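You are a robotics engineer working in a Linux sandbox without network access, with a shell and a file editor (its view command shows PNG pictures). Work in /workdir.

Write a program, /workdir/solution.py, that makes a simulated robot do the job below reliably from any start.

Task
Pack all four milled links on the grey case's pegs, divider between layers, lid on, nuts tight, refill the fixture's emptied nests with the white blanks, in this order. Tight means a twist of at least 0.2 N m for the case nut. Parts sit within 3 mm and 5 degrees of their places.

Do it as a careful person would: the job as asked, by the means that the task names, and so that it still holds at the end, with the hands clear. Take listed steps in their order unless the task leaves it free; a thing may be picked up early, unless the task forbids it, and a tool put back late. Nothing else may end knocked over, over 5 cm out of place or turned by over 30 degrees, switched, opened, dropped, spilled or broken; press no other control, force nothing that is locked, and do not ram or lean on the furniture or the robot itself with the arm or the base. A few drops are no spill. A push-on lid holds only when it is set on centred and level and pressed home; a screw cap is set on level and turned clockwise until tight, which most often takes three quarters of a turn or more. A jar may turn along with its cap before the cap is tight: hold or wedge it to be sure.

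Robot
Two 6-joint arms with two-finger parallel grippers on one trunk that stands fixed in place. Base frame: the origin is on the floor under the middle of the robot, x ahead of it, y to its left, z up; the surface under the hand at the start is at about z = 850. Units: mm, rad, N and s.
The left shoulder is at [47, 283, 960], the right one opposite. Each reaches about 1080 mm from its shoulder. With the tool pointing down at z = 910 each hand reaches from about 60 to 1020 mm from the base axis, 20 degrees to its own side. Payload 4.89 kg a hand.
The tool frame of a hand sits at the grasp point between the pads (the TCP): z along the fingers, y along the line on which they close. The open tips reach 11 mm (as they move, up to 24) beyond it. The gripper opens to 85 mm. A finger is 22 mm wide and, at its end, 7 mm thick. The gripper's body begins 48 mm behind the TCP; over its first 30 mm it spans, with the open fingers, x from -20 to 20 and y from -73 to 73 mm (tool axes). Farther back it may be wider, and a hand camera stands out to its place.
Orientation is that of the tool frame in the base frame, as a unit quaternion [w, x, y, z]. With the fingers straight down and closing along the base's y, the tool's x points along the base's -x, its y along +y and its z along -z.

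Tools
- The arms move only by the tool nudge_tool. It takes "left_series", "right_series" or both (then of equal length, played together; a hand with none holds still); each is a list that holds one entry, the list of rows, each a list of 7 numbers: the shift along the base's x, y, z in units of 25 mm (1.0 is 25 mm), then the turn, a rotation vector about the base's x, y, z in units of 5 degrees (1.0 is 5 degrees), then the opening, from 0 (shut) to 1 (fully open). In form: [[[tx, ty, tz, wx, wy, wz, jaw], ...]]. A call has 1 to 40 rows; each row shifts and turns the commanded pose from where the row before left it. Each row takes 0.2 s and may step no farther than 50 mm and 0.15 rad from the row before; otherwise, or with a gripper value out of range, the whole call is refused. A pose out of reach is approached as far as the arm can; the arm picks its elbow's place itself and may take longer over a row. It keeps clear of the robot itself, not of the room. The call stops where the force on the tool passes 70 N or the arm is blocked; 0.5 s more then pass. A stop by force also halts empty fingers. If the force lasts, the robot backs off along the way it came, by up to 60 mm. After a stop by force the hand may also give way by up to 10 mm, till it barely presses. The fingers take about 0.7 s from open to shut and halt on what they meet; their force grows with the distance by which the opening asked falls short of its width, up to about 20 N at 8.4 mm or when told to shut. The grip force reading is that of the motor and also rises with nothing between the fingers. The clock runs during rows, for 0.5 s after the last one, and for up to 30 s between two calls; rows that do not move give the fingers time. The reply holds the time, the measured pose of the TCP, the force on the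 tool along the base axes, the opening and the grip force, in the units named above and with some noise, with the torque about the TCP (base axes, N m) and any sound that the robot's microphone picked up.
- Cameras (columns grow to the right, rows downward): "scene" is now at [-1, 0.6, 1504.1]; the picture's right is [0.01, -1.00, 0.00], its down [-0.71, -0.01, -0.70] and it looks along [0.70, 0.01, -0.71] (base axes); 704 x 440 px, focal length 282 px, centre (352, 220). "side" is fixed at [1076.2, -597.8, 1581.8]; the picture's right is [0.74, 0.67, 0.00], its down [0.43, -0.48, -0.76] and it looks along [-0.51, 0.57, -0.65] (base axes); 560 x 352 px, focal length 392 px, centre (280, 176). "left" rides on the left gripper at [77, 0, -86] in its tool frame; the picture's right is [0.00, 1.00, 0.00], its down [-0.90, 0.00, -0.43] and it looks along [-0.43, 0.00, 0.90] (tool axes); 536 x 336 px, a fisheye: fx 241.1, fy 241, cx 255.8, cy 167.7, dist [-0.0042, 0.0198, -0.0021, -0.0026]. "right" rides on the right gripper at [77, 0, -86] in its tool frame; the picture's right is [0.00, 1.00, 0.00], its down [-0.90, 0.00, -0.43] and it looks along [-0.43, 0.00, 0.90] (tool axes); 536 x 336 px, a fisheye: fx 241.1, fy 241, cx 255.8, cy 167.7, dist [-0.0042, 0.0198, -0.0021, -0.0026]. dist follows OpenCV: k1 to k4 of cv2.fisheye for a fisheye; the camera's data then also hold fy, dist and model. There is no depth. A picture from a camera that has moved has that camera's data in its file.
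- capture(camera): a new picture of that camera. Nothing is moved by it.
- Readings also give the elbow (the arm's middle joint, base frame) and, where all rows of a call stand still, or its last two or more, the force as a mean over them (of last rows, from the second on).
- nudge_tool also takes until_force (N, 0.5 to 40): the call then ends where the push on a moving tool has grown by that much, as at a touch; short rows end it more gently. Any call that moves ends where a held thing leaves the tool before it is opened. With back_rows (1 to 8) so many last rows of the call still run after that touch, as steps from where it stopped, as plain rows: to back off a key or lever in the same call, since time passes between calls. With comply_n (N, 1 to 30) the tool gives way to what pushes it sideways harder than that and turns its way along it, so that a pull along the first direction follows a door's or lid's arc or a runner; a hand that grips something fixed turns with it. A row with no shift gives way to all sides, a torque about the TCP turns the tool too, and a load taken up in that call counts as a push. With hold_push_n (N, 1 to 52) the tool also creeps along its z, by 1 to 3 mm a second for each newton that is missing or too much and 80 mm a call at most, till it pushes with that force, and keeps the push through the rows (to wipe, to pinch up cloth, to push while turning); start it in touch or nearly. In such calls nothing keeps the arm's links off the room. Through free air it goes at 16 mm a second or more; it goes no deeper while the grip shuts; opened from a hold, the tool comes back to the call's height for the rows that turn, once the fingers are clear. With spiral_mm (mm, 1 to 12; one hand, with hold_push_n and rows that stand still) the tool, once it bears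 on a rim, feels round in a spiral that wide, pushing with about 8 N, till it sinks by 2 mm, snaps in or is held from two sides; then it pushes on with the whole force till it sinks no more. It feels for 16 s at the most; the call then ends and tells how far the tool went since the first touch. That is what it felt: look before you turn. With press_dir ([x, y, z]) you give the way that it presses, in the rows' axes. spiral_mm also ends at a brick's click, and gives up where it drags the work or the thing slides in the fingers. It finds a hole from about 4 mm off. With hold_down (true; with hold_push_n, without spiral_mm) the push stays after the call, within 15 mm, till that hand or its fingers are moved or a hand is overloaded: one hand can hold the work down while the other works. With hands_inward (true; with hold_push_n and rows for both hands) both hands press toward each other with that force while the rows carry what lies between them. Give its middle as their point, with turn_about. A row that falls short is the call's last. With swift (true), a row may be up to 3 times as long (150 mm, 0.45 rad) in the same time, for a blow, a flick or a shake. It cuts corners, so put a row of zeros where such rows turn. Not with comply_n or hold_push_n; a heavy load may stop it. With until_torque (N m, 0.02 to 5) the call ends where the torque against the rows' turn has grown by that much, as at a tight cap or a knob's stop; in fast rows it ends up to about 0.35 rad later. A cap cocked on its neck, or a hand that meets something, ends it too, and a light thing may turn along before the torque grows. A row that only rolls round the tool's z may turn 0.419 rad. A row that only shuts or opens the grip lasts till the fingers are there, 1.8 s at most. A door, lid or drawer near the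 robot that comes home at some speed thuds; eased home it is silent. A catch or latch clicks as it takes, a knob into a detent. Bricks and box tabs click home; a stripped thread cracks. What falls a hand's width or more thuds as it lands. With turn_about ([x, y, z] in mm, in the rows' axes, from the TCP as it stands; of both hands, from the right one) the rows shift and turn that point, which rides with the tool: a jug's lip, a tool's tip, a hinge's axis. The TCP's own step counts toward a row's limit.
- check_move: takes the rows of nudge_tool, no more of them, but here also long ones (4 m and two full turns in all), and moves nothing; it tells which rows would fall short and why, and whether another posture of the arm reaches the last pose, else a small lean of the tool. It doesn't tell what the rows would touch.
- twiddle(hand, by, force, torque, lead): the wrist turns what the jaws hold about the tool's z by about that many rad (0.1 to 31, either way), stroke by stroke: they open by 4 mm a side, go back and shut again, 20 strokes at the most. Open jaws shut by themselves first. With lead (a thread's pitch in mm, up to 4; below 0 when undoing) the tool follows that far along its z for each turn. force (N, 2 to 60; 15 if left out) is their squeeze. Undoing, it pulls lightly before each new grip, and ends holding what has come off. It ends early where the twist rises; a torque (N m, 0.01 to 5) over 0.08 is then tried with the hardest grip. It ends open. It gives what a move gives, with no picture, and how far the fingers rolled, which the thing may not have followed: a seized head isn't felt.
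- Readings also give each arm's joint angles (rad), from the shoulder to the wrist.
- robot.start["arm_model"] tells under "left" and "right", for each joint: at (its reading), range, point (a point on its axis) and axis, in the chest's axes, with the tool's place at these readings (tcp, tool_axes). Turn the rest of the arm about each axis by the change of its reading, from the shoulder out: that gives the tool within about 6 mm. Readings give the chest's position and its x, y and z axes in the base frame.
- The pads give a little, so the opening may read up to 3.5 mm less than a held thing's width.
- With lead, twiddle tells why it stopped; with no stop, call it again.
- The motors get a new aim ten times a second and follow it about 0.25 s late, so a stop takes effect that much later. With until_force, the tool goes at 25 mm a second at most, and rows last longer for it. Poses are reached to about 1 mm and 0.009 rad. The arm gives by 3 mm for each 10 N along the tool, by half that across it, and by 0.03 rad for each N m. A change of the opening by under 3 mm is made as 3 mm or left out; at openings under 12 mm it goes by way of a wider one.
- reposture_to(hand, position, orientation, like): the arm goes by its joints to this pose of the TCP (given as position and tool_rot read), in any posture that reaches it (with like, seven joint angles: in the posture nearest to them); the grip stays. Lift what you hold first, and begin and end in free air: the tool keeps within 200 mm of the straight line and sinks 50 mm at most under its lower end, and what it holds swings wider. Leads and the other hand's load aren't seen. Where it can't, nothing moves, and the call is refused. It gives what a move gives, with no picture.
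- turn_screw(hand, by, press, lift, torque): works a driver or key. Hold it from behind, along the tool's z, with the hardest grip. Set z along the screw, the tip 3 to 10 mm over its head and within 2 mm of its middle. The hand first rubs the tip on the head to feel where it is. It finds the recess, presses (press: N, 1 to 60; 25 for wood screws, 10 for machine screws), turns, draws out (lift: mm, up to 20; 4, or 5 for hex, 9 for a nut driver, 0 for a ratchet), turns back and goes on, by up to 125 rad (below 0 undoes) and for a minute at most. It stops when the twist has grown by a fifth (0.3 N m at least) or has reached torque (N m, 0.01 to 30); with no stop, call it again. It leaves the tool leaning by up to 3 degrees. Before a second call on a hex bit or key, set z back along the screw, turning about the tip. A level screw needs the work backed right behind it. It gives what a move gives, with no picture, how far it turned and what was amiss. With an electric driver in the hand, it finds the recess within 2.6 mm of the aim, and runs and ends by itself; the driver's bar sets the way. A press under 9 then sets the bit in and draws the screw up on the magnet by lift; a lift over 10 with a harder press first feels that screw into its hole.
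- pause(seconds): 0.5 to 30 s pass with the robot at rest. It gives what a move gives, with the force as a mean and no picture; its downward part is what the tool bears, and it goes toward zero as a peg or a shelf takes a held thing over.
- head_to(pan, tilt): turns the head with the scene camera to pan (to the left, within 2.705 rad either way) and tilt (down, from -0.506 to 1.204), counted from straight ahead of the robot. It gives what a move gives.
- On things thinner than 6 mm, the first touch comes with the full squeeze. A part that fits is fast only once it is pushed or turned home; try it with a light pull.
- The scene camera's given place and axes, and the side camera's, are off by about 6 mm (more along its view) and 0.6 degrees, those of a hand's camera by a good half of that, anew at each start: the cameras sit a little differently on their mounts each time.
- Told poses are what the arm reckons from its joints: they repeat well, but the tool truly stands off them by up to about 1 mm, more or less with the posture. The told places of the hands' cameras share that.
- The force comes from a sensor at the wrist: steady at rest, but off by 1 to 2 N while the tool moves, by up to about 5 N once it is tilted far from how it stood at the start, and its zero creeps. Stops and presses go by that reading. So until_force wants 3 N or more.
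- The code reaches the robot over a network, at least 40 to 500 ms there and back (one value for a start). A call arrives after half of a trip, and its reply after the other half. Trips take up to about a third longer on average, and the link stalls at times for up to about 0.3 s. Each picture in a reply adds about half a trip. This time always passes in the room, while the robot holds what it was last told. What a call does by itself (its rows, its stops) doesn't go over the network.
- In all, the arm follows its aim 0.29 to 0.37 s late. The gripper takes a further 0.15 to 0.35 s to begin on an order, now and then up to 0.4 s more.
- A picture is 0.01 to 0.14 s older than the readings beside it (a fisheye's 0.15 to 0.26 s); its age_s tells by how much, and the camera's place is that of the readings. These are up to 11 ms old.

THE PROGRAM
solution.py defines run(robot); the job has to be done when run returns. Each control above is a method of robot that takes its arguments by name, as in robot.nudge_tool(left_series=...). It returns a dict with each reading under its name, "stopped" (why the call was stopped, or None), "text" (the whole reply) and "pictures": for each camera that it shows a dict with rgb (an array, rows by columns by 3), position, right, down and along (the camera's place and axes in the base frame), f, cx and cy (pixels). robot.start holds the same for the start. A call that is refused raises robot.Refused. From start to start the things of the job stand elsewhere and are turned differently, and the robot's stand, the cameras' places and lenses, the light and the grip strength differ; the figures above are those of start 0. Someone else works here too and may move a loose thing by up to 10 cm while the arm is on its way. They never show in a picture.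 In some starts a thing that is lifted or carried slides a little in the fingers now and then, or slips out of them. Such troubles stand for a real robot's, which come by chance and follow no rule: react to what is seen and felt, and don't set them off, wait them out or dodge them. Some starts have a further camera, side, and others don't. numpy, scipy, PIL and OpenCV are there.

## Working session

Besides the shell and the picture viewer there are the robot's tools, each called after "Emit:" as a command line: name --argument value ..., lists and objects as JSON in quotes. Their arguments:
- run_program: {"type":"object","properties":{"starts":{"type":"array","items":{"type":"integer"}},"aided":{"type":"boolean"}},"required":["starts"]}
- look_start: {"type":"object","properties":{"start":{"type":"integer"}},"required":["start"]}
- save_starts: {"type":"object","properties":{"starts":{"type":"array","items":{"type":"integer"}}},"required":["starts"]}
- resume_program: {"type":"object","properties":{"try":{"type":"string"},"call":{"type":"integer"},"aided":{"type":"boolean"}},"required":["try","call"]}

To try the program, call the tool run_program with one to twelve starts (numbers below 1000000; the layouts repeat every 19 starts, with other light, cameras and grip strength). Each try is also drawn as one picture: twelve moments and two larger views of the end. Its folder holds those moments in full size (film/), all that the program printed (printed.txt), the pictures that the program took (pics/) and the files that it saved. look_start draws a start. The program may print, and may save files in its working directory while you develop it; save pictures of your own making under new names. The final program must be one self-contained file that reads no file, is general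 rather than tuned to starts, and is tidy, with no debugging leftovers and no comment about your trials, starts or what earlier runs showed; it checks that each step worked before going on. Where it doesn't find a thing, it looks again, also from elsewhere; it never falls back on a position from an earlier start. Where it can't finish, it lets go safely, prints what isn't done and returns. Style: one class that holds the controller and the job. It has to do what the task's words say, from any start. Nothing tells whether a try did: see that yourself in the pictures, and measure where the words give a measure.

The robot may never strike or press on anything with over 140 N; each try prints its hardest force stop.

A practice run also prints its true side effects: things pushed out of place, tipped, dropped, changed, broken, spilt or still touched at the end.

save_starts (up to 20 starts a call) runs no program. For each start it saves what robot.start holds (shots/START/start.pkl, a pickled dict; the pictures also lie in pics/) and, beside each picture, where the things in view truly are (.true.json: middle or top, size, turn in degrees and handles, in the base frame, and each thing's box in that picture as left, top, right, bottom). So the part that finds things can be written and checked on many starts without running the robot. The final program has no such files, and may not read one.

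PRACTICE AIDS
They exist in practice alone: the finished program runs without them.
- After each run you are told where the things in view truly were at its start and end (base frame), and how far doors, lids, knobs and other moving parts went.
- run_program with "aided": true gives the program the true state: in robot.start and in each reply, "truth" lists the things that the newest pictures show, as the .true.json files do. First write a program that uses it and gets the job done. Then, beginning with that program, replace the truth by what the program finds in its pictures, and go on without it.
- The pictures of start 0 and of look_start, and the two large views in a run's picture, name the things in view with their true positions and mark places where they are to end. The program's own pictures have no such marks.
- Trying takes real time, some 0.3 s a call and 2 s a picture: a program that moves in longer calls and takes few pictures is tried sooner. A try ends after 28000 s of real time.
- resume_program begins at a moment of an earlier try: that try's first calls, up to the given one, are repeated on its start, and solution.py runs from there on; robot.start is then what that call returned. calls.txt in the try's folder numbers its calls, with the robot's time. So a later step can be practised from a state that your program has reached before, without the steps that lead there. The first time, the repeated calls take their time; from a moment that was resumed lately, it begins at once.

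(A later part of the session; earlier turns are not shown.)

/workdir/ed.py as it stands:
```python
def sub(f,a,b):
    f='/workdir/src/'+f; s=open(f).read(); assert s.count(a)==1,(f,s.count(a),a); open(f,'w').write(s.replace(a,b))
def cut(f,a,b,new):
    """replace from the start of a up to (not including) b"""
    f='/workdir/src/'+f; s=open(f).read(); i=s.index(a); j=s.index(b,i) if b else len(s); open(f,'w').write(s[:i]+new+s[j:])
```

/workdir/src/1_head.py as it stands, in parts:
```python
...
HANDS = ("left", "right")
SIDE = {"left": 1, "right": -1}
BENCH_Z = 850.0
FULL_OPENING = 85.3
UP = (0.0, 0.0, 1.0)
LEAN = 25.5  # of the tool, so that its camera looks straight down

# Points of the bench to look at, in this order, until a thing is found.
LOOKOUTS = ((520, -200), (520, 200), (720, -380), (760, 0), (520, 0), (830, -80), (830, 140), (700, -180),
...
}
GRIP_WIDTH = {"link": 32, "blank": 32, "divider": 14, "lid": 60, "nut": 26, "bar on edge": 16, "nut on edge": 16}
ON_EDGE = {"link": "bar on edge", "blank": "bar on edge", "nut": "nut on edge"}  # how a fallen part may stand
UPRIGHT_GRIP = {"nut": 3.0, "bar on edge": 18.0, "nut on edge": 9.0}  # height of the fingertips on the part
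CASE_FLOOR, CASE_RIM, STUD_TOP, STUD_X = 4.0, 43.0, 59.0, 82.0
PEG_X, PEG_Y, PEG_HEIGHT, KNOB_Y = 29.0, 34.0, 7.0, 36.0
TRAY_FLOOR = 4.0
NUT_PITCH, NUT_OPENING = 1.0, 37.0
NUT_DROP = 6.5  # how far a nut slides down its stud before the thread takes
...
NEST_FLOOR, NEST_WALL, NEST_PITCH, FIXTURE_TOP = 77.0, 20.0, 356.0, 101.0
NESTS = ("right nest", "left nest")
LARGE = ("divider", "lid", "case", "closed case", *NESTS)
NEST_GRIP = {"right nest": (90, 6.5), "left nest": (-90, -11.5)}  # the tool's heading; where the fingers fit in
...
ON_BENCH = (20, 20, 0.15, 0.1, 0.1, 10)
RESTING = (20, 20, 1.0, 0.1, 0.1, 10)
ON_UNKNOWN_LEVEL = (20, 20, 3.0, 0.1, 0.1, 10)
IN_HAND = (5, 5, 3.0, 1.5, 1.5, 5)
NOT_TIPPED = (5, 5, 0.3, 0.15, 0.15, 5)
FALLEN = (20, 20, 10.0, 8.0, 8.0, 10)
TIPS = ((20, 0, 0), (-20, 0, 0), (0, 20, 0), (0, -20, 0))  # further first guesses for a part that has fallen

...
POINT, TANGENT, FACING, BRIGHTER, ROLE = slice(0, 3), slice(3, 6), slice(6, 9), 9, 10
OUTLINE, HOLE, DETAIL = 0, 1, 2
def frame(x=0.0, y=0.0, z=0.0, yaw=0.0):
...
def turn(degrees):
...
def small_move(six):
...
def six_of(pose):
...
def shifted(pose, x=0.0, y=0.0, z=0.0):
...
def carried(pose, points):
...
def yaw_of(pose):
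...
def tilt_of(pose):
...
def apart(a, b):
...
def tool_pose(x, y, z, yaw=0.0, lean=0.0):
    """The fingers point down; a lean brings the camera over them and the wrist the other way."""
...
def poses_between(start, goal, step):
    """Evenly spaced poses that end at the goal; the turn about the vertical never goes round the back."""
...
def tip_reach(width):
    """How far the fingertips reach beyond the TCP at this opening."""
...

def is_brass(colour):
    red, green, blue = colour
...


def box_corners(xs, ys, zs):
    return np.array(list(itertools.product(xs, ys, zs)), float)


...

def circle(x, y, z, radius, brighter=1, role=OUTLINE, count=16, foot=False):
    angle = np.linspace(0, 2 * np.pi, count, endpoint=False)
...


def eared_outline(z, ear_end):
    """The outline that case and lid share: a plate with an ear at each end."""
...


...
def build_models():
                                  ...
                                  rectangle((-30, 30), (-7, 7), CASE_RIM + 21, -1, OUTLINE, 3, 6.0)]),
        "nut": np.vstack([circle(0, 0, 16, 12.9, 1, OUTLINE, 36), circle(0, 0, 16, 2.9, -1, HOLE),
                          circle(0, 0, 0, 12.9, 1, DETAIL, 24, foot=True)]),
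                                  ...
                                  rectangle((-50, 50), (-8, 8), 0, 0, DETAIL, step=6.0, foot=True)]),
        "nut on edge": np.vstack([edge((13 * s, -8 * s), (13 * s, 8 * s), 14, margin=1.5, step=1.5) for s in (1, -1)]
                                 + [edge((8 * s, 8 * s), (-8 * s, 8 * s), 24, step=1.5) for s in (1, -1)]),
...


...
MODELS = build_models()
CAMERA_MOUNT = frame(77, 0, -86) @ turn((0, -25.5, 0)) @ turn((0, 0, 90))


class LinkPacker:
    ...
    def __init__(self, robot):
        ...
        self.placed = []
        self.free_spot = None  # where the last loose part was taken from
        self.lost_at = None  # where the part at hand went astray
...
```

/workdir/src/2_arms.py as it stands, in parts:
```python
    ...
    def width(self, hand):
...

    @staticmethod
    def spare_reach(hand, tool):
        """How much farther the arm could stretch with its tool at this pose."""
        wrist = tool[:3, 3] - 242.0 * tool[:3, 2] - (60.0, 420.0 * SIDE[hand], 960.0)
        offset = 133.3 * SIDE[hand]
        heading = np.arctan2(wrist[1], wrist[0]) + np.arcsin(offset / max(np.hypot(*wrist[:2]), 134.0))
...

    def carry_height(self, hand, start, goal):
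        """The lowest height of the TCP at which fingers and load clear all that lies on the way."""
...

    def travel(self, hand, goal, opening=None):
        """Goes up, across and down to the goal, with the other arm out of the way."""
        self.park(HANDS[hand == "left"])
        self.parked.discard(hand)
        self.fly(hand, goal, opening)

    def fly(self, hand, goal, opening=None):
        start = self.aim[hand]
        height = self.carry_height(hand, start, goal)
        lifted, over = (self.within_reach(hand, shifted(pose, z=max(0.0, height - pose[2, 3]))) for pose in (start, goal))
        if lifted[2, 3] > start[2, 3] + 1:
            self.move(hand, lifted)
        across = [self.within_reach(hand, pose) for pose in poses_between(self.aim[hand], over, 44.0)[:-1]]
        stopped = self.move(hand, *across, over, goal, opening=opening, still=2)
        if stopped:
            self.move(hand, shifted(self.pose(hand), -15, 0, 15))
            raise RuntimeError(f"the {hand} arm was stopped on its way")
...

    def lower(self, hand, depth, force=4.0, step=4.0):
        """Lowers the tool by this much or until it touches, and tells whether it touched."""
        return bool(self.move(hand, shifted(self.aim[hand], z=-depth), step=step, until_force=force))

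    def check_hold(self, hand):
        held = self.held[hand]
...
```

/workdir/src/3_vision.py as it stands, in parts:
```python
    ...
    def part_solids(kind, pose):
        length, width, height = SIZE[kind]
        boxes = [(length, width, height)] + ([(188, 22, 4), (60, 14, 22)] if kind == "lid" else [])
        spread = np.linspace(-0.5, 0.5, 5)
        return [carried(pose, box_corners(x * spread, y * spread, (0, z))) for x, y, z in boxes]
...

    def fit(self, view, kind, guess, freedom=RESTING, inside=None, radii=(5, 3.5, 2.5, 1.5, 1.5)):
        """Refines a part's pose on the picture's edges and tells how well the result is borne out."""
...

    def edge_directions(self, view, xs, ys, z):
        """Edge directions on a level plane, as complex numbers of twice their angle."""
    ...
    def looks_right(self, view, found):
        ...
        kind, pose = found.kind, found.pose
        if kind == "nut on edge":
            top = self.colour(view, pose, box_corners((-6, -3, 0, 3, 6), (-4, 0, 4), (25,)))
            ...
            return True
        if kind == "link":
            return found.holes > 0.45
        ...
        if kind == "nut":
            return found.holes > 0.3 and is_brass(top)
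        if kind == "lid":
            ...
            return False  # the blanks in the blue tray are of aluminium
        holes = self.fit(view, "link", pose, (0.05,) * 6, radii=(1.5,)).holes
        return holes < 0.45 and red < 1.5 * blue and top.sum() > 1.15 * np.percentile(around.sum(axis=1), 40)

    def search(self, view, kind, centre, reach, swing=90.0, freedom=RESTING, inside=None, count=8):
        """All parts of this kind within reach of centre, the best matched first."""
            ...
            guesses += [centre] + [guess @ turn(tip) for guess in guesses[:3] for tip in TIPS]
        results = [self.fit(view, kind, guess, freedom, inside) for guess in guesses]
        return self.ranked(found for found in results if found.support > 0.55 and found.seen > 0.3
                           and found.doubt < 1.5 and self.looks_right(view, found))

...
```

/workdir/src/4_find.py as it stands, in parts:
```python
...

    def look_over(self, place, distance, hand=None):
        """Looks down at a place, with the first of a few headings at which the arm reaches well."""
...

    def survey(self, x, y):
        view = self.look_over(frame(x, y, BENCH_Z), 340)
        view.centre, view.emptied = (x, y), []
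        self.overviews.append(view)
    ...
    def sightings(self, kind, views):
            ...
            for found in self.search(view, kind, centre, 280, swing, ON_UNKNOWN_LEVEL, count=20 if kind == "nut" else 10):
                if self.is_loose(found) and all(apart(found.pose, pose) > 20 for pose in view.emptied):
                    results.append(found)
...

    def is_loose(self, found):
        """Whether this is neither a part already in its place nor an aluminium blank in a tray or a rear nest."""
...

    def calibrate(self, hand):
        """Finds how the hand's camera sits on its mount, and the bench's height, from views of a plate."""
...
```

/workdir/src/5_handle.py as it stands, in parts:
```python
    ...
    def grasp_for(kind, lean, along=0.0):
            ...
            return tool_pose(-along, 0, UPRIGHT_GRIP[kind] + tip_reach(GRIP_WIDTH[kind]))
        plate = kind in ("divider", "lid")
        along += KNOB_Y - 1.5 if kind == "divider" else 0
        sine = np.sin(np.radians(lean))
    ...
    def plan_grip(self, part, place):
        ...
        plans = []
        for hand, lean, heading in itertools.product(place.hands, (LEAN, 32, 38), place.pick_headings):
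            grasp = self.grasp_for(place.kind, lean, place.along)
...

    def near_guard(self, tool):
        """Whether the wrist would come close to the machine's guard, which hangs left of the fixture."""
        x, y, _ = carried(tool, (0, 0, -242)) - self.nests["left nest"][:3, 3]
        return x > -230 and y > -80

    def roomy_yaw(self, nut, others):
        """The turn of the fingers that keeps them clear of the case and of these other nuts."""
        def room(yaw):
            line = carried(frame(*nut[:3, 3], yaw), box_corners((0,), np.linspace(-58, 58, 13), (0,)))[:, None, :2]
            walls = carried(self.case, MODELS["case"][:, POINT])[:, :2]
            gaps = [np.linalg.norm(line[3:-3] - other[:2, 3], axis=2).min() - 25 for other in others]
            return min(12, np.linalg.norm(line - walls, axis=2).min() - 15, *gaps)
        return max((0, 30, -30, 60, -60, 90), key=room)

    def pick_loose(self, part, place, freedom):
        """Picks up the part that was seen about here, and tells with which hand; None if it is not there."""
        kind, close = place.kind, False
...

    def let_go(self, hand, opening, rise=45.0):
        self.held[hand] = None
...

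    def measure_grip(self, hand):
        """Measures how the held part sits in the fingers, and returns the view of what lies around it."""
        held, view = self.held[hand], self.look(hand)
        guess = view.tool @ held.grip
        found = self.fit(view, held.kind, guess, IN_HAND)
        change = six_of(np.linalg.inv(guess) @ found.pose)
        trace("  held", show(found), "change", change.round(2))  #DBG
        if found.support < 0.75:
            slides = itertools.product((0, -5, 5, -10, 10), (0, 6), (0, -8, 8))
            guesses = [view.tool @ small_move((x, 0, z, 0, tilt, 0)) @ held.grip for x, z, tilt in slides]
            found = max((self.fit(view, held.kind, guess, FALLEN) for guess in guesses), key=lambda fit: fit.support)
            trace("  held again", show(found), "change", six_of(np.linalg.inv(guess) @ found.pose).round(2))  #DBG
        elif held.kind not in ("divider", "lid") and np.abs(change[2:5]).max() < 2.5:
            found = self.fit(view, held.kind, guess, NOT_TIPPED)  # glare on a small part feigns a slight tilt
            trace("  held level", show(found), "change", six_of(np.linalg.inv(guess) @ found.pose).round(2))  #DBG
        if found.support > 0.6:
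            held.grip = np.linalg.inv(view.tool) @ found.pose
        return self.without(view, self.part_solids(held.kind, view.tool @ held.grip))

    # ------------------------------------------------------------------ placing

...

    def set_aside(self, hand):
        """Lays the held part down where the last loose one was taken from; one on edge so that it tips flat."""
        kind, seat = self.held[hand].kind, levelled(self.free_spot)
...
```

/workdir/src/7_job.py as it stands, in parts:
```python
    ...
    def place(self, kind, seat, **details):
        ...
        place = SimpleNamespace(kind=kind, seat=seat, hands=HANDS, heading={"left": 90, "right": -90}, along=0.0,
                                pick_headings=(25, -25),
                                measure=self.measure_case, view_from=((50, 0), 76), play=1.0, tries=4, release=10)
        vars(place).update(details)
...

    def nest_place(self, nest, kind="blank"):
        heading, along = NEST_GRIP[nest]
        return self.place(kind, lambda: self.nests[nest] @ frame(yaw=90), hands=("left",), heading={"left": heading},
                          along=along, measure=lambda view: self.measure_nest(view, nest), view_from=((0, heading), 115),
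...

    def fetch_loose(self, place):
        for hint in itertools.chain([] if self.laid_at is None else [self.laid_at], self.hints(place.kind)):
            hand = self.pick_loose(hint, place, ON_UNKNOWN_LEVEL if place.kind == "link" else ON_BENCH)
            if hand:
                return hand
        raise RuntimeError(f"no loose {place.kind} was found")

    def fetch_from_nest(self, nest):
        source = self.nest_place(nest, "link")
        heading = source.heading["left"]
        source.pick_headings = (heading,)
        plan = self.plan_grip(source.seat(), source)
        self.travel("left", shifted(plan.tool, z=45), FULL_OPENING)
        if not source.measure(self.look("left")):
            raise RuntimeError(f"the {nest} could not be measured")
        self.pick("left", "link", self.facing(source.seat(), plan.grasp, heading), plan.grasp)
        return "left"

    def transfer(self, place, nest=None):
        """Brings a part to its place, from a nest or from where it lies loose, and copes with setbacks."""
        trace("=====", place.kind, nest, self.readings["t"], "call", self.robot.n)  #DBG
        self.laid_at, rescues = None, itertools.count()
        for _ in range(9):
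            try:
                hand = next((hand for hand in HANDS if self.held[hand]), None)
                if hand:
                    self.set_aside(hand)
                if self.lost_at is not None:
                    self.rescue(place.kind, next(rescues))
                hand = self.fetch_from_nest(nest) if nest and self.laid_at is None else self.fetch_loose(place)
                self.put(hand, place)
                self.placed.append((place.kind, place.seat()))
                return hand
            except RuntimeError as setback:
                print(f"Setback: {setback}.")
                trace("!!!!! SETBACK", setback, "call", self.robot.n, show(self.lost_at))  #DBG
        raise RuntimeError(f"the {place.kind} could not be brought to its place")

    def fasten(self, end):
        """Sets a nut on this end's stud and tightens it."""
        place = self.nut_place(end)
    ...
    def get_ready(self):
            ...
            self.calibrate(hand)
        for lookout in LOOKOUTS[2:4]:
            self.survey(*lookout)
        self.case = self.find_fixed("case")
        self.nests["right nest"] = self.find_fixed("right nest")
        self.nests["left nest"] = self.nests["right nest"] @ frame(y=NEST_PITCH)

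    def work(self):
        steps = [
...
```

```bash
cd /workdir && cp -r src src_v14 && python3 - <<'EOF'
from ed import *
H='1_head.py'
cut(H,'# Points of the bench to look at','CASE_FLOOR, CASE_RIM','''# Points of the bench to look at, in this order, until a thing is found, and the headings and leans to look with.
LOOKOUTS = ((520, -200), (520, 200), (720, -380), (760, 0), (520, 0), (830, -80), (830, 140), (700, -180),
            (450, -450), (450, 420), (330, -150), (330, 150))
STANCES = ((0, 10), (90, LEAN), (90, 35), (0, -10), (0, -25), (-90, LEAN), (-90, 45))

# Length, width and height of the parts, and of the other postures in which they can come to rest after a fall.
SIZE = {
    "link": (100, 32, 16), "blank": (100, 32, 16), "nut": (26, 26, 16), "divider": (134, 104, 3), "lid": (142, 112, 4),
    "bar on edge": (100, 16, 32), "link upside down": (100, 32, 16), "link on end": (16, 32, 100),
    "nut upside down": (26, 26, 16), "nut on edge": (16, 26, 26),
}
BARS, PLATES, ROUND = ("link", "blank"), ("divider", "lid"), ("nut", "nut upside down")
QUARTER_TURNED = {"link upside down": "link on end", "link on end": "link",
                  "nut upside down": "nut on edge", "nut on edge": "nut"}
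GRIP_WIDTH = {**{kind: size[1] for kind, size in SIZE.items()}, "divider": 14, "lid": 60}
UPRIGHT_GRIP = {"nut": 3.0, "nut upside down": 2.0, "nut on edge": 8.0, "bar on edge": 18.0}  # the fingertips' height
''')
sub(H,'TRAY_FLOOR = 4.0\n','TRAY_FLOOR, LOOSE_TOP = 4.0, 22.0\n')
sub(H,'''NOT_TIPPED = (5, 5, 0.3, 0.15, 0.15, 5)
''','''NOT_TIPPED = (5, 5, 0.3, 0.15, 0.15, 5)
SLID_DOWN = (0.3, 0.3, 6.0, 1.0, 1.0, 5)
''')
cut(H,'def is_brass','def box_corners','''def brassiness(colours):
    """About 0.5 for brass and 0 for grey or orange."""
    red, green, blue = np.moveaxis(colours, -1, 0)
    return np.clip((green - blue) / (green + blue + 12), 0, 1) * (0.95 * green < red) * (red < 1.9 * green)


''')
cut(H,'def circle(','def eared_outline','''def circle(x, y, z, radius, brighter=1, role=OUTLINE, count=16, facing=(0.0, 1.0)):
    """Points on a level circle; facing tells from where they show, in parts outward and upward."""
    angle = np.linspace(0, 2 * np.pi, count, endpoint=False)
    cos, sin, one = np.cos(angle), np.sin(angle), np.ones(count)
    return np.c_[x + radius * cos, y + radius * sin, z * one, -sin, cos, 0 * one,
                 facing[0] * cos, facing[0] * sin, facing[1] * one, brighter * one, role * one]


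def knurled_head(top, foot):
    """The rims, each as height and radius, where they outline a nut's head; the near top rim only glares."""
    return np.vstack([circle(0, 0, *top, count=36, facing=(-0.9, 0.35)), circle(0, 0, *foot, count=30, facing=(1, 0))])


def nut_on_edge():
    """A nut that stands on its knurls, with its top toward -x."""
    rims = [circle(0, 0, 15.4, 13.0, count=36, facing=(0.9, -0.35)), circle(0, 0, 15.4, 13.0, 0, count=36),
            circle(0, 0, 5.9, 12.65, 0, count=36, facing=(0.8, 0.3)), circle(0, 0, 0, 6.5, 0, facing=(0.8, 0.3)),
            circle(0, 0, 16, 2.95, -1, HOLE), circle(0, 0, 0, 2.95, -1, HOLE, facing=(0, -1))]
    model, pose = np.vstack(rims), frame(8, 0, 13) @ turn((0, -90, 0))
    model[:, POINT] = carried(pose, model[:, POINT])
    model[:, TANGENT], model[:, FACING] = model[:, TANGENT] @ pose[:3, :3].T, model[:, FACING] @ pose[:3, :3].T
    return np.vstack([model] + [edge((-2.6 - 4 * s, -12.8 * s), (-2.6 + 4 * s, -12.8 * s), 13, step=1.2) for s in (1, -1)])


''')
cut(H,'''        "nut": np.vstack([circle''','''        "bar on edge"''','''        "nut": np.vstack([knurled_head((15.4, 13.0), (5.9, 12.65)), circle(0, 0, 16, 2.95, -1, HOLE)]),
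        "nut upside down": np.vstack([knurled_head((10.1, 12.65), (0.6, 13.0)), circle(0, 0, 16, 2.95, -1, HOLE),
                                      circle(0, 0, 16, 6.5, 0, DETAIL)]),
        "nut on edge": nut_on_edge(),
''')
cut(H,'''        "nut on edge": np.vstack([edge''','''        "right nest"''','')
cut(H,'        self.free_spot = None','@@@' if False else None,'''        self.free_spots = []
        self.lost_at = None  # where the part at hand went astray
        self.laid_at = None  # where it was laid down again
        self.failed_grips = []
''')

A='2_arms.py'
cut(A,'    def carry_height','    def travel','''    def obstacles(self):
        """Boxes around the case, the fixture and its vise, each as pose, two corners and height."""
        if not self.nests:
            return [(frame(), (-2000, -2000), (2000, 2000), FIXTURE_TOP)]
        nest = self.nests["right nest"]
        return [(self.case, (-71, -56), (71, 56), CASE_RIM + 4), (self.case, (-95, -13), (95, 13), CASE_RIM + 25),
                (nest, (-55, -122), (120, 490), FIXTURE_TOP), (nest, (-155, 70), (120, 260), FIXTURE_TOP)]

    def depths(self, hand, tool, solids, floor, margin):
        """How deep the corners of these solids, which ride on the tool, lie under the tops of the things around."""
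        points = carried(tool, np.vstack(solids))
        tops = np.full(len(points), floor)
        for pose, low, high, top in self.obstacles():
            local = carried(np.linalg.inv(pose), points)[:, :2]
            inside = np.all((local + margin > low) & (local - margin < high), axis=1)
            tops[inside] = np.maximum(tops[inside], top)
        return self.bench[hand] + tops - points[:, 2]

    def rise_needed(self, hand, tool):
        """How much higher the tool has to be for gripper, camera and load to clear all things."""
        held = self.held[hand]
        solids = self.gripper_solids(self.width(hand)) + [CAMERA_BODY]
        solids += self.part_solids(held.kind, held.grip) if held else self.gripper_solids(FULL_OPENING)
        return 14 + self.depths(hand, tool, solids, LOOSE_TOP if held else STUD_TOP, 22).max()

    def raised(self, hand, tool):
        return shifted(tool, z=max(0.0, self.rise_needed(hand, tool)))

''')
cut(A,'    def travel','        if stopped:\n','''    def travel(self, hand, goal, opening=None):
        """Goes to the goal with the other arm out of the way."""
        self.park(HANDS[hand == "left"])
        self.parked.discard(hand)
        self.fly(hand, goal, opening)

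    def fly(self, hand, goal, opening=None):
        """Goes up, across and down to the goal; a load is carried gently and no higher than it has to be."""
        step = 25.0 if self.held[hand] else 45.0
        way = [self.within_reach(hand, pose) for pose in [self.aim[hand], *poses_between(self.aim[hand], goal, step - 1)]]
        heights = ndimage.maximum_filter1d([pose[2, 3] + self.rise_needed(hand, pose) for pose in way], 3)
        way = [self.within_reach(hand, shifted(pose, z=max(0.0, z - pose[2, 3]))) for pose, z in zip(way, heights)]
        stopped = way[0][2, 3] > self.aim[hand][2, 3] + 1 and self.move(hand, way[0], step=step)
        stopped = stopped or self.move(hand, *way[1:], goal, opening=opening, step=step, still=2)
''')
cut(A,'    def lower','    def check_hold','''    def lower(self, hand, depth, force=4.0, step=4.0, up=UP):
        """Lowers the tool by this much or until it touches, and tells whether it touched."""
        return bool(self.move(hand, shifted(self.aim[hand], *np.multiply(up, -depth)), step=step, until_force=force))

''')
sub(H,'''CAMERA_MOUNT = frame(77, 0, -86) @ turn((0, -25.5, 0)) @ turn((0, 0, 90))
''','''CAMERA_MOUNT = frame(77, 0, -86) @ turn((0, -LEAN, 0)) @ turn((0, 0, 90))
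CAMERA_BODY = carried(CAMERA_MOUNT, box_corners((-25, 0, 25), (-20, 20), (-35, 5)))
''')

V='3_vision.py'
cut(V,'    def fit(','    def edge_directions','''    def fit(self, views, kind, guess, freedom=RESTING, inside=None, radii=(5, 3.5, 2.5, 1.5, 1.5)):
        """Refines a part's pose on the edges in these views and tells how well the result is borne out."""
        pose, whole = guess, MODELS[kind]
        stiffness = np.diag(1.0 / np.square(freedom))
        if kind in ROUND:
            stiffness[5, 5] = 100.0
        for radius in radii:
            shown = [(view, self.visible_edges(view, whole, pose, inside)) for view in views]
            if min(len(model) for _, model in shown) < 12:
                return SimpleNamespace(kind=kind, pose=guess, support=0.0, holes=0.0, seen=0.0, doubt=np.inf)
            measured = [self.measure_edges(view, model, pose, radius) for view, model in shown]
            found, normal, weight = map(np.concatenate, zip(*measured))

            def misses(trial):
                pixels = np.vstack([self.project(view, carried(trial, model[:, POINT])) for view, model in shown])
                return np.sum((pixels - found) * normal, axis=1)

            miss = misses(pose)
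            jacobian = np.stack([(misses(pose @ small_move(0.01 * unit)) - miss) / 0.01 for unit in np.eye(6)], axis=1)
            for _ in range(4):
                trust = weight / (1 + (4 * miss / radius) ** 2) / 0.5 ** 2
                information = jacobian.T @ (jacobian * trust[:, None]) + stiffness
                pull = jacobian.T @ (trust * miss) + stiffness @ six_of(np.linalg.inv(guess) @ pose)
                pose = pose @ small_move(-np.linalg.solve(information, pull))
                miss = misses(pose)
        matched = (weight > 0) & (np.abs(miss) < 0.9)
        roles = np.concatenate([model[:, ROLE] for _, model in shown])
        main, holes = roles != DETAIL, roles == HOLE
        spread = np.sqrt(np.diag(np.linalg.inv(information)))
        return SimpleNamespace(
            kind=kind, pose=pose,
            support=matched[main].sum() / max(main.sum(), 1),
            holes=matched[holes].sum() / max(holes.sum(), 1),
            seen=main.sum() / np.sum(whole[:, ROLE] != DETAIL) / len(views),
            doubt=float(max(spread[0], spread[1], spread[5])))

''')
cut(V,'''        if kind == "nut on edge":''','''        if kind == "link":''','''        if kind not in ("nut", *BARS, *PLATES):
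            return True
''')
sub(V,'return found.holes > 0.3 and is_brass(top)','return found.holes > 0.3 and brassiness(top) > 0.2')
sub(V,'holes = self.fit(view, "link"','holes = self.fit([view], "link"')
sub(V,'results = [self.fit(view, kind, guess, freedom, inside) for guess in guesses]','results = [self.fit([view], kind, guess, freedom) for guess in guesses]')
sub(V,'freedom=RESTING, inside=None, count=8):','freedom=RESTING, count=8):')
sub(V,'and found.doubt < 1.5 and','and found.doubt < 2.5 and')
sub(V,'''        length, width, height = SIZE[kind]
        boxes = [(length, width, height)] + ([(188, 22, 4), (60, 14, 22)] if kind == "lid" else [])
''','''        boxes = [SIZE[kind]] + ([(188, 22, 4), (60, 14, 22)] if kind == "lid" else [])
''')

F='4_find.py'
cut(F,'    def look_over','    def survey','''    def near_guard(self, tool):
        """Whether the wrist would come close to the machine's guard, which hangs left of the fixture."""
        if not self.nests:
            return False
        x, y, _ = carried(tool, (0, 0, -242)) - self.nests["left nest"][:3, 3]
        return x > -230 and y > -80

    def look_over(self, place, distance, hand=None):
        """Looks down at a place, in the first stance that the arm reaches well, or else from as near as it gets."""
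        hand = hand or HANDS[int(place[1, 3] < -50 - 0.4 * max(0, place[0, 3] - 750))]
        poses = [self.raised(hand, self.viewpoint(place, distance, yaw * SIDE[hand], lean)) for yaw, lean in STANCES]
        pose = max(poses, key=lambda pose: min(self.spare_reach(hand, pose), 15) - 300 * self.near_guard(pose))
        self.travel(hand, self.within_reach(hand, pose), FULL_OPENING)
        return self.look(hand)

''')
sub(F,'if self.is_loose(found) and all(','if self.is_loose(kind, found.pose) and all(')
cut(F,'    def is_loose','    def calibrate','''    def is_loose(self, kind, pose):
        """Whether this is neither a part already in its place nor an aluminium blank in a tray or a rear nest."""
        if kind == "blank":
            x, y, _ = pose[:3, 3] - self.nests["right nest"][:3, 3]
            if x > -215 and y < -200 or any(apart(pose, nest @ frame(x=59)) < 15 for nest in self.nests.values()):
                return False
        return all(kind != other or np.linalg.norm((pose - seat)[:3, 3]) > 11 for other, seat in self.placed)

    def find_free_spots(self):
        """Places in front of the work for laying a part down, the barest first."""
        def clutter(spot):
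            xs, ys = spot[0] + np.arange(-90, 110, 2.0), spot[1] + np.arange(-130, 130, 2.0)
            view = min(self.overviews[:2], key=lambda view: abs(view.centre[1] - spot[1]))
            return np.mean(np.abs(self.edge_directions(view, xs, ys, BENCH_Z)) > 0.5) + 1e-5 * abs(spot[1])
        trace("  clutter", [(s, round(clutter(s), 4)) for s in itertools.product((320, 360), (0, -120, 120, -240, 240))])  #DBG
        return sorted(itertools.product((320, 360), (0, -120, 120, -240, 240)), key=clutter)

''')
EOF
grep -n "fit(view\|is_loose\|carry_height\|free_spot\|ON_EDGE\|is_brass" src/*.py
```

```text
src/1_head.py:267:        self.free_spots = []
src/4_find.py:39:                if self.is_loose(kind, found.pose) and all(apart(found.pose, pose) > 20 for pose in view.emptied):
src/4_find.py:53:    def is_loose(self, kind, pose):
src/4_find.py:61:    def find_free_spots(self):
src/5_handle.py:60:                rise = max(60, self.carry_height(plan.hand, plan.tool, plan.tool) - plan.tool[2, 3])
src/5_handle.py:63:            poses = sorted((found.pose for found in results if found.support > 0.75 and self.is_loose(found)),
src/5_handle.py:76:                    self.free_spot = seen
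src/5_handle.py:113:        found = self.fit(view, held.kind, guess, IN_HAND)
src/5_handle.py:119:            found = max((self.fit(view, held.kind, guess, FALLEN) for guess in guesses), key=lambda fit: fit.support)
src/5_handle.py:122:            found = self.fit(view, held.kind, guess, NOT_TIPPED)  # glare on a small part feigns a slight tilt
src/5_handle.py:186:        found = self.fit(view, place.kind, place.seat(), NOT_TIPPED if place.kind == "nut" else IN_HAND)
src/5_handle.py:195:        kind, seat = self.held[hand].kind, levelled(self.free_spot)
src/5_handle.py:197:        if kind in ON_EDGE.values():
src/5_handle.py:208:        before = [self.fit(view, found.kind, found.pose, (2, 2, 4, 2, 2, 2)) for view in self.overviews[:4]
src/5_handle.py:217:            for posture, height in itertools.product({kind, ON_EDGE.get(kind, kind)}, (0, 14, 28, 46, 78, 96)):
src/5_handle.py:219:            results = [found for found in results if found.support > 0.75 and self.is_loose(found)
src/5_handle.py:228:            place = self.place(found.kind, lambda: levelled(self.free_spot), heading={"left": 0, "right": 0})
src/6_nuts.py:72:        found = max((self.fit(view, "nut", shifted(seat, z=z), (0.3, 0.3, 5, 0.1, 0.1, 1)) for z in (0, 5)),
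src/7_job.py:13:        found = self.fit(view, "divider", self.case @ frame(z=CASE_FLOOR + 16), (2, 2, 0.5, 0.1, 0.1, 1), self.case, (3.5, 2.5, 1.5, 1.5))
```

```bash
cd /workdir && mv src/7_job.py src/8_job.py && mv src/6_nuts.py src/7_nuts.py && python3 - <<'EOF'
from ed import *
H='1_head.py'
cut(H,'    rims = [circle(0, 0, 15.4','    model, pose =','''    rims = [circle(0, 0, 15.4, 13.0, 0, count=36, facing=(0.9, -0.35)), circle(0, 0, 15.4, 13.0, 0, count=36),
            circle(0, 0, 5.9, 12.65, 0, count=36, facing=(0.8, 0.3)), circle(0, 0, 0, 6.5, 0, facing=(0.8, 0.3)),
            circle(0, 0, 16, 2.95, -1, HOLE), circle(0, 0, 0, 2.95, 1, HOLE, facing=(0, -1))]
''')
A='2_arms.py'
cut(A,'    def lower','    def check_hold','''    def lower(self, hand, depth, force=4.0, step=4.0):
        """Lowers the tool by this much or until it touches, and tells whether it touched."""
        return bool(self.move(hand, shifted(self.aim[hand], z=-depth), step=step, until_force=force))

''')
F='4_find.py'
sub(F,'''    def look_over(self, place, distance, hand=None):''','''    @staticmethod
    def nearer_hand(place):
        return HANDS[int(place[1, 3] < -50 - 0.4 * max(0, place[0, 3] - 750))]

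    def look_over(self, place, distance, hand=None):''')
sub(F,'hand = hand or HANDS[int(place[1, 3] < -50 - 0.4 * max(0, place[0, 3] - 750))]','hand = hand or self.nearer_hand(place)')
G='5_handle.py'
sub(G,'''        plate = kind in ("divider", "lid")
''','''        plate = kind in PLATES
''')
cut(G,'    def near_guard','    def roomy_yaw','')
sub(G,'''        for hand, lean, heading in itertools.product(place.hands, (LEAN, 32, 38), place.pick_headings):''','''        for hand, lean, heading in itertools.product(place.hands, (LEAN, 32, 38), (25, -25)):''')
cut(G,'    def pick_loose','    def let_go','''    def pick_loose(self, part, place):
        """Picks up the part that was seen about here, and tells with which hand; None if it is not there."""
        kind, close = place.kind, False
        freedom = ON_UNKNOWN_LEVEL if kind == "link" else ON_BENCH
        for _ in range(6):
            if close:
                if self.move(plan.hand, shifted(plan.tool, z=30), step=5.0, still=1, until_force=6):
                    self.move(plan.hand, shifted(self.aim[plan.hand], z=15), still=2)
            else:
                plan = self.plan_grip(part, place)
                if plan.spare < 0:
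                    return None
                if freedom == ON_BENCH:
                    part = shifted(part, z=self.bench[plan.hand] - part[2, 3])
                self.travel(plan.hand, self.raised(plan.hand, shifted(plan.tool, z=72)), FULL_OPENING)
            results = self.search(self.look(plan.hand), kind, part, 130, freedom=freedom, count=20 if kind == "nut" else 8)
            poses = sorted((found.pose for found in results if found.support > 0.75 and self.is_loose(kind, found.pose)),
                           key=lambda pose: apart(pose, part))
            trace("  pick look", plan.hand, close, *map(show, results))  #DBG
            if not poses and not close:
                return None
            if not poses:
                close = False
                continue
            seen = frame(*poses[0][:3, 3], self.roomy_yaw(poses[0], poses[1:])) if kind == "nut" else poses[0]
            seen = self.facing(seen, plan.grasp, yaw_of(plan.tool))
            if close and apart(seen, part) < 5:
                self.pick(plan.hand, kind, seen, plan.grasp)
                return plan.hand
            close, part, plan.tool = apart(seen, part) < 25, seen, seen @ plan.grasp
        return None

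    def pick(self, hand, kind, part, grasp, leeway=5.0, room=12.0):
        """Closes the fingers on the part, at most leeway higher than planned, and lifts it a little."""
        tool, over, opening = part @ grasp, part @ frame(z=28) @ grasp, GRIP_WIDTH[kind] + room
        self.move(hand, shifted(over, z=max(0.0, (self.aim[hand] - over)[2, 3])), opening=opening, step=20, still=2)
        self.move(hand, over, tool, step=5.0, until_force=5.0)
        short = np.linalg.norm((self.pose(hand) - tool)[:3, 3])
        if short < leeway:
            self.set_opening(hand, 0)
        trace("  grip", hand, kind, show(tool), "short", round(short, 1), "width", self.width(hand), self.readings[hand + "_grasp_force"], self.readings[hand + "_wrist_force"])  #DBG
        for view in self.overviews:
            view.disturbed.append((kind, part))
        if short < leeway and -4 < self.width(hand) - GRIP_WIDTH[kind] < 2.5:
            grip = np.linalg.inv(self.pose(hand)) @ part
            centring = carried(grip, carried(grasp, (0, 0, tip_reach(GRIP_WIDTH[kind]))))[1]
            self.held[hand], self.lost_at = SimpleNamespace(kind=kind, grip=shifted(grip, y=-centring)), None
            if not self.move(hand, shifted(self.aim[hand], z=24), step=5.0, until_force=12):
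                return
        self.lost_at = part
        self.failed_grips.append(tool)
        self.let_go(hand, opening)
        raise RuntimeError(f"the fingers did not get hold of the {kind}")

''')
cut(G,'    def measure_grip','    # ------------------------------------------------------------------ placing','''    def measure_grip(self, hand):
        """Measures how the held part sits in the fingers, and returns the view of what lies around it."""
        held, view = self.held[hand], self.look(hand)
        guess, pads, nut = view.tool @ held.grip, view.tool @ frame(z=18), held.kind == "nut"
        slides = [shifted(pads @ turn((0, pitch, 0)) @ np.linalg.inv(pads) @ guess, z=-slide)
                  for slide in (0, 4, 8, 12) for pitch in ((0,) if nut else (0, 8, -8))]
        fits = [self.fit([view], held.kind, slid, SLID_DOWN if nut else IN_HAND) for slid in slides]
        found = max(fits, key=lambda fit: fit.support + 0.1 * (fit is fits[0]))
        change = six_of(np.linalg.inv(guess) @ found.pose)
        trace("  held", show(found), "change", change.round(2), [round(f.support, 2) for f in fits])  #DBG
        if held.kind not in PLATES and np.abs(change[2:5]).max() < (1.5 if nut else 2.5):
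            found = self.fit([view], held.kind, guess, NOT_TIPPED)  # glare on a small part feigns a slight tilt
            trace("  held level", show(found), "change", six_of(np.linalg.inv(guess) @ found.pose).round(2))  #DBG
        if found.support > 0.6:
            held.grip = np.linalg.inv(view.tool) @ found.pose
        return self.without(view, self.part_solids(held.kind, view.tool @ held.grip))

''')
sub(G,'found = self.fit(view, place.kind, place.seat()','found = self.fit([view], place.kind, place.seat()')
cut(G,'\n    def set_aside',None,'')
sub(F,'view.centre, view.emptied = (x, y), []','view.centre, view.disturbed = (x, y), []')
sub(F,'all(apart(found.pose, pose) > 20 for pose in view.emptied)','all(apart(found.pose, pose) > 20 for _, pose in view.disturbed)')
sub('7_nuts.py','self.fit(view, "nut", shifted(seat, z=z), (0.3, 0.3, 5, 0.1, 0.1, 1))','self.fit([view], "nut", shifted(seat, z=z), SLID_DOWN)')
J='8_job.py'
sub(J,'''        found = self.fit(view, "divider", self.case @ frame(z=CASE_FLOOR + 16), (2, 2, 0.5, 0.1, 0.1, 1), self.case, (3.5, 2.5, 1.5, 1.5))
''','''        seat = self.case @ frame(z=CASE_FLOOR + 16)
        found = self.fit([view], "divider", seat, (2, 2, 0.5, 0.1, 0.1, 1), self.case, (3.5, 2.5, 1.5, 1.5))
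''')
sub(J,'''                                pick_headings=(25, -25),
''','')
cut(J,'    def fetch_loose','    def fasten','''    def fetch_loose(self, place):
        for hint in itertools.chain([] if self.laid_at is None else [self.laid_at], self.hints(place.kind)):
            hand = self.pick_loose(hint, place)
            if hand:
                return hand
        self.lost_at = place.seat()
        raise RuntimeError(f"no loose {place.kind} was found")

    def fetch_from_nest(self, nest, kind="link"):
        heading, along = NEST_GRIP[nest]
        grasps = [self.grasp_for(kind, lean, along) for lean in (LEAN, 32, 38)]
        part = self.nests[nest] @ frame(yaw=heading)
        grasp = max(grasps, key=lambda grasp: min(25, self.spare_reach("left", shifted(part @ grasp, z=45))))
        self.travel("left", shifted(part @ grasp, z=45), FULL_OPENING)
        if not self.measure_nest(self.look("left"), nest):
            raise RuntimeError(f"the {nest} could not be measured")
        self.pick("left", kind, self.nests[nest] @ frame(yaw=heading), grasp)
        return "left"

    def transfer(self, place, nest=None):
        """Brings a part to its place, from a nest or from where it lies loose, and copes with setbacks."""
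        trace("=====", place.kind, nest, self.readings["t"], "call", self.robot.n)  #DBG
        self.laid_at, self.failed_grips = None, []
        for _ in range(14):
            try:
                hand = next((hand for hand in HANDS if self.held[hand]), None)
                if hand:
                    self.set_aside(hand)
                if self.lost_at is not None:
                    self.rescue(place.kind)
                hand = self.fetch_from_nest(nest) if nest and self.laid_at is None else self.fetch_loose(place)
                self.put(hand, place)
                self.placed.append((place.kind, place.seat()))
                return hand
            except RuntimeError as setback:
                print(f"Setback: {setback}.")
                trace("!!!!! SETBACK", setback, "call", self.robot.n, show(self.lost_at))  #DBG
        raise RuntimeError(f"the {place.kind} could not be brought to its place")

''')
sub(J,'def nest_place(self, nest, kind="blank"):','def nest_place(self, nest):')
sub(J,'return self.place(kind, lambda: self.nests[nest]','return self.place("blank", lambda: self.nests[nest]')
sub(J,'''        for lookout in LOOKOUTS[2:4]:
''','''        self.free_spots = self.find_free_spots()
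        for lookout in LOOKOUTS[2:4]:
''')
sub(J,'''        self.nests["left nest"] = self.nests["right nest"] @ frame(y=NEST_PITCH)
''','''        self.nests["left nest"] = self.nests["right nest"] @ frame(y=NEST_PITCH)
        self.survey(*carried(self.nests["left nest"], (30, -100, 0))[:2])
''')
open('/workdir/src/6_rescue.py','w').write('''
    # ------------------------------------------------------------------ parts that have gone astray

    def retake(self, old):
        """Takes an overview again and leaves clear only what has changed, or where the hands have been."""
        self.travel(old.hand, old.tool, FULL_OPENING)
        view, around = self.look(old.hand), np.ones((5, 5), np.uint8)
        before = old.image * np.median((view.image[view.clear] + 1) / (old.image[view.clear] + 1), axis=0)
        before = before.astype(np.float32)
        excess = np.maximum(view.image - cv2.dilate(before, around), cv2.erode(before, around) - view.image)
        changed = ndimage.binary_opening(excess.max(axis=2) > 10 + 0.06 * before.mean(axis=2), np.ones((2, 2)))
        untouched = self.without(view, [solid for part in old.disturbed for solid in self.part_solids(*part)]).clear
        view.clear &= ndimage.maximum_filter(changed | view.clear & ~untouched, 13)
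        view.centre = old.centre
        cv2.imwrite(f"fresh{self.shots}.png", (view.lens["rgb"] * (0.3 + 0.7 * view.clear[..., None]))[..., ::-1])  #DBG
        return view

    def views_for_search(self):
        """Yields the first overviews anew, beginning where the part was lost, and then plain views of that place."""
        lost = self.lost_at[:2, 3]
        for old in sorted(self.overviews[:5], key=lambda view: np.linalg.norm(view.centre - lost)):
            yield self.retake(old)
        for offset in ((0, 0), (90, 0), (0, 130), (0, -130)):
            view = self.look_over(frame(*lost + offset, BENCH_Z), 280)
            view.centre = lost + offset
            yield view

    def brass_spots(self, views, centre, reach, heights):
        """The points around centre at which all these views show a lump of brass, the clearest first."""
        offsets = np.arange(-reach, reach, 2.0)
        points = np.stack(np.meshgrid(centre[0] + offsets, centre[1] + offsets, heights, indexing="ij"), axis=-1)
        scores = []
        for view in views:
            size = int(22 * view.lens["f"] / (view.camera[2, 3] - BENCH_Z)) | 1
            brass = cv2.GaussianBlur(brassiness(view.image) * view.clear, (size, size), size / 3)
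            scores.append(ndimage.map_coordinates(brass, np.moveaxis(self.project(view, points), -1, 0)[::-1], order=1))
        score = np.prod(scores, axis=0) ** (1 / len(views))
        peaks = (score == ndimage.maximum_filter(score, 11)) & (score > 0.25)
        trace("   brass", [(p.round(0), round(s, 2)) for s, p in sorted(zip(score[peaks], points[peaks]), key=lambda a: -a[0])[:4]])  #DBG
        return points[peaks][np.argsort(-score[peaks])]

    def fallen_poses(self, view, kind, centre, reach):
        """Matches of a bar or plate around centre, at all heights and in all postures in which it can rest."""
        postures = (kind, "bar on edge") if kind in BARS else (kind,)
        return [found for posture in postures for height in (0, 14, 28, 46, 78, 96)
                for found in self.search(view, posture, frame(*centre, BENCH_Z + height), reach, freedom=FALLEN)]

    def inspect(self, kind, point, overview):
        """Measures from two sides the part that the overview shows about this point; None if there is none."""
        place = frame(*point)
        views = [self.look_over(shifted(place, y=y), 190, self.nearer_hand(place)) for y in (-50, 50)]
        if kind == "nut":
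            spots = self.brass_spots(views + [overview], point, 70, BENCH_Z + np.arange(0, 120, 2.0))[:1]
            postures = [("nut", 0, 0, 11), ("nut upside down", 0, 0, 5)]
            postures += [(*posture, yaw, 11) for posture in (("nut", 43), ("nut on edge", 0)) for yaw in range(0, 360, 30)]
            guesses = [(posture, frame(*spot, yaw) @ turn((0, tilt, 0)) @ frame(z=-middle))
                       for spot in spots for posture, tilt, yaw, middle in postures]
        else:
            guesses = [(found.kind, found.pose) for view in views for found in self.fallen_poses(view, kind, point[:2], 60)]
        results = [self.fit(views, posture, guess, FALLEN) for posture, guess in guesses]
        trace("  inspect", point.round(0), *map(show, sorted(results, key=lambda found: -found.support)[:4]))  #DBG
        results = [found for found in results if found.support > 0.7 and found.seen > 0.3 and self.is_loose(kind, found.pose)
                   and len(self.visible_edges(overview, MODELS[found.kind], found.pose)) > 15]
        return max(results, key=lambda found: found.support, default=None)

    def fallen_parts(self, kind):
        """Yields what may be the lost part."""
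        for view in self.views_for_search():
            if kind == "nut":
                points = self.brass_spots([view], view.centre, 330, [BENCH_Z + 30])
            else:
                results = self.ranked(found for found in self.fallen_poses(view, kind, view.centre, 280)
                                      if found.seen > 0.5 and found.support > 0.7 and self.is_loose(kind, found.pose)
                                      and -15 < found.pose[2, 3] - BENCH_Z < FIXTURE_TOP + 20)
                trace("  fallen", *map(show, results[:5]))  #DBG
                points = [found.pose[:3, 3] for found in results]
            for point in points[:3]:
                found = self.inspect(kind, point, view)
                if found and sum(apart(found.pose, tool) < 50 for tool in self.failed_grips) < 8:
                    yield found

    def plan_rescue(self, found):
        """The grip on a fallen part that is within reach, keeps clear of things and is unlike those that failed."""
        kind, plans = found.kind, []
        solids = self.gripper_solids(GRIP_WIDTH[kind] + 10) + [CAMERA_BODY]
        yaws = range(0, 360, 20) if kind in ROUND else (0, 180)
        leans = (0,) if kind in UPRIGHT_GRIP else (LEAN, 0, 38)
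        alongs = (0, 18, -18, 35, -35) if kind in (*BARS, "bar on edge") else (0,)
        for hand, yaw, lean, along in itertools.product(HANDS, yaws, leans, alongs):
            grasp = frame(yaw=yaw) @ self.grasp_for(kind, lean, along)
            tool = found.pose @ grasp
            spare = min(self.spare_reach(hand, shifted(tool, z=z)) for z in (0, 30))
            likeness = sum(1 / (1 + np.sum((six_of(np.linalg.inv(failed) @ tool) / 20) ** 2)) for failed in self.failed_grips)
            merit = (min(spare, 20) - 3 * np.maximum(self.depths(hand, tool, solids, LOOSE_TOP, 3), 0).mean()
                     - 15 * likeness - 0.1 * abs(along) - 0.01 * abs(yaw_of(tool)) - 0.02 * tilt_of(tool)
                     + 2 * (hand == self.nearer_hand(found.pose)))
            if spare > 4 and abs(yaw_of(tool)) < 135 and not self.near_guard(tool):
                plans.append(SimpleNamespace(hand=hand, grasp=grasp, tool=tool, merit=merit))
        return max(plans, key=lambda plan: plan.merit, default=None)

    def seize(self, found):
        """Picks up a fallen part, and tells with which hand; None if no grip is within reach."""
        for nest in NESTS:
            seated = np.linalg.norm((found.pose - self.nests[nest])[:3, 3]) < 5 and tilt_of(found.pose) < 5
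            if seated and found.kind in BARS:
                return self.fetch_from_nest(nest, found.kind)
        plan = self.plan_rescue(found)
        trace("  seize", show(found), plan and (plan.hand, show(plan.tool), round(plan.merit, 1)))  #DBG
        if plan:
            over = self.raised(plan.hand, found.pose @ frame(z=28) @ plan.grasp)
            self.travel(plan.hand, self.within_reach(plan.hand, over), FULL_OPENING)
            self.pick(plan.hand, found.kind, found.pose, plan.grasp, leeway=9.0, room=10.0)
        return plan and plan.hand

    def set_aside(self, hand):
        """Lays the held part down on a free spot; a bar on edge so that it tips flat."""
        kind, grasp = self.held[hand].kind, np.linalg.inv(self.held[hand].grip)
        heading = frame(yaw=90 * SIDE[hand])
        posture = heading if kind == "nut on edge" else heading @ frame(yaw=-yaw_of(grasp))
        for x, y in self.free_spots:
            tool = frame(x, y, self.bench[hand]) @ turn((0, 42 * (kind == "bar on edge"), 0)) @ posture @ grasp
            self.travel(hand, shifted(tool, z=35))
            self.lower(hand, 50)
            trace("  laid", kind, x, y, round((self.pose(hand) - tool)[2, 3], 1))  #DBG
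            if (self.pose(hand) - tool)[2, 3] < 13:
                break
        self.held[hand], self.laid_at = None, shifted(heading, x, y, self.bench[hand])
        self.set_opening(hand, GRIP_WIDTH[kind] + 10)
        self.move(hand, self.aim[hand] @ frame(z=-35), step=10)

    def turn_up(self, hand, kind):
        """Brings the part that was laid down right way up, gripping it anew for each quarter turn."""
        while kind in QUARTER_TURNED:
            length, _, height = SIZE[kind]
            tips = tool_pose(min(length / 2, 42 - length / 2) - 9.5, 0, max(0, height - 42) + 6.5, 0, -32)
            grasp = tips @ frame(z=-tip_reach(GRIP_WIDTH[kind]))
            self.travel(hand, shifted(self.laid_at @ grasp, z=45), GRIP_WIDTH[kind] + 20)
            self.pick(hand, kind, self.laid_at, grasp, room=20.0)
            kind, held = QUARTER_TURNED[kind], self.held[hand]
            held.kind, held.grip = kind, held.grip @ frame(z=height / 2) @ turn((0, -90, 0)) @ frame(z=-length / 2)
            self.set_aside(hand)

    def rescue(self, kind):
        """Takes a lost part from wherever and however it lies, and lays it on a free spot, right way up."""
        for found in self.fallen_parts(kind):
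            hand = self.seize(found)
            if hand:
                self.set_aside(hand)
                self.turn_up(hand, found.kind)
                return
        raise RuntimeError(f"the lost {kind} was not found")
''')
EOF
./build.sh
```

```text
1374 solution.py
```

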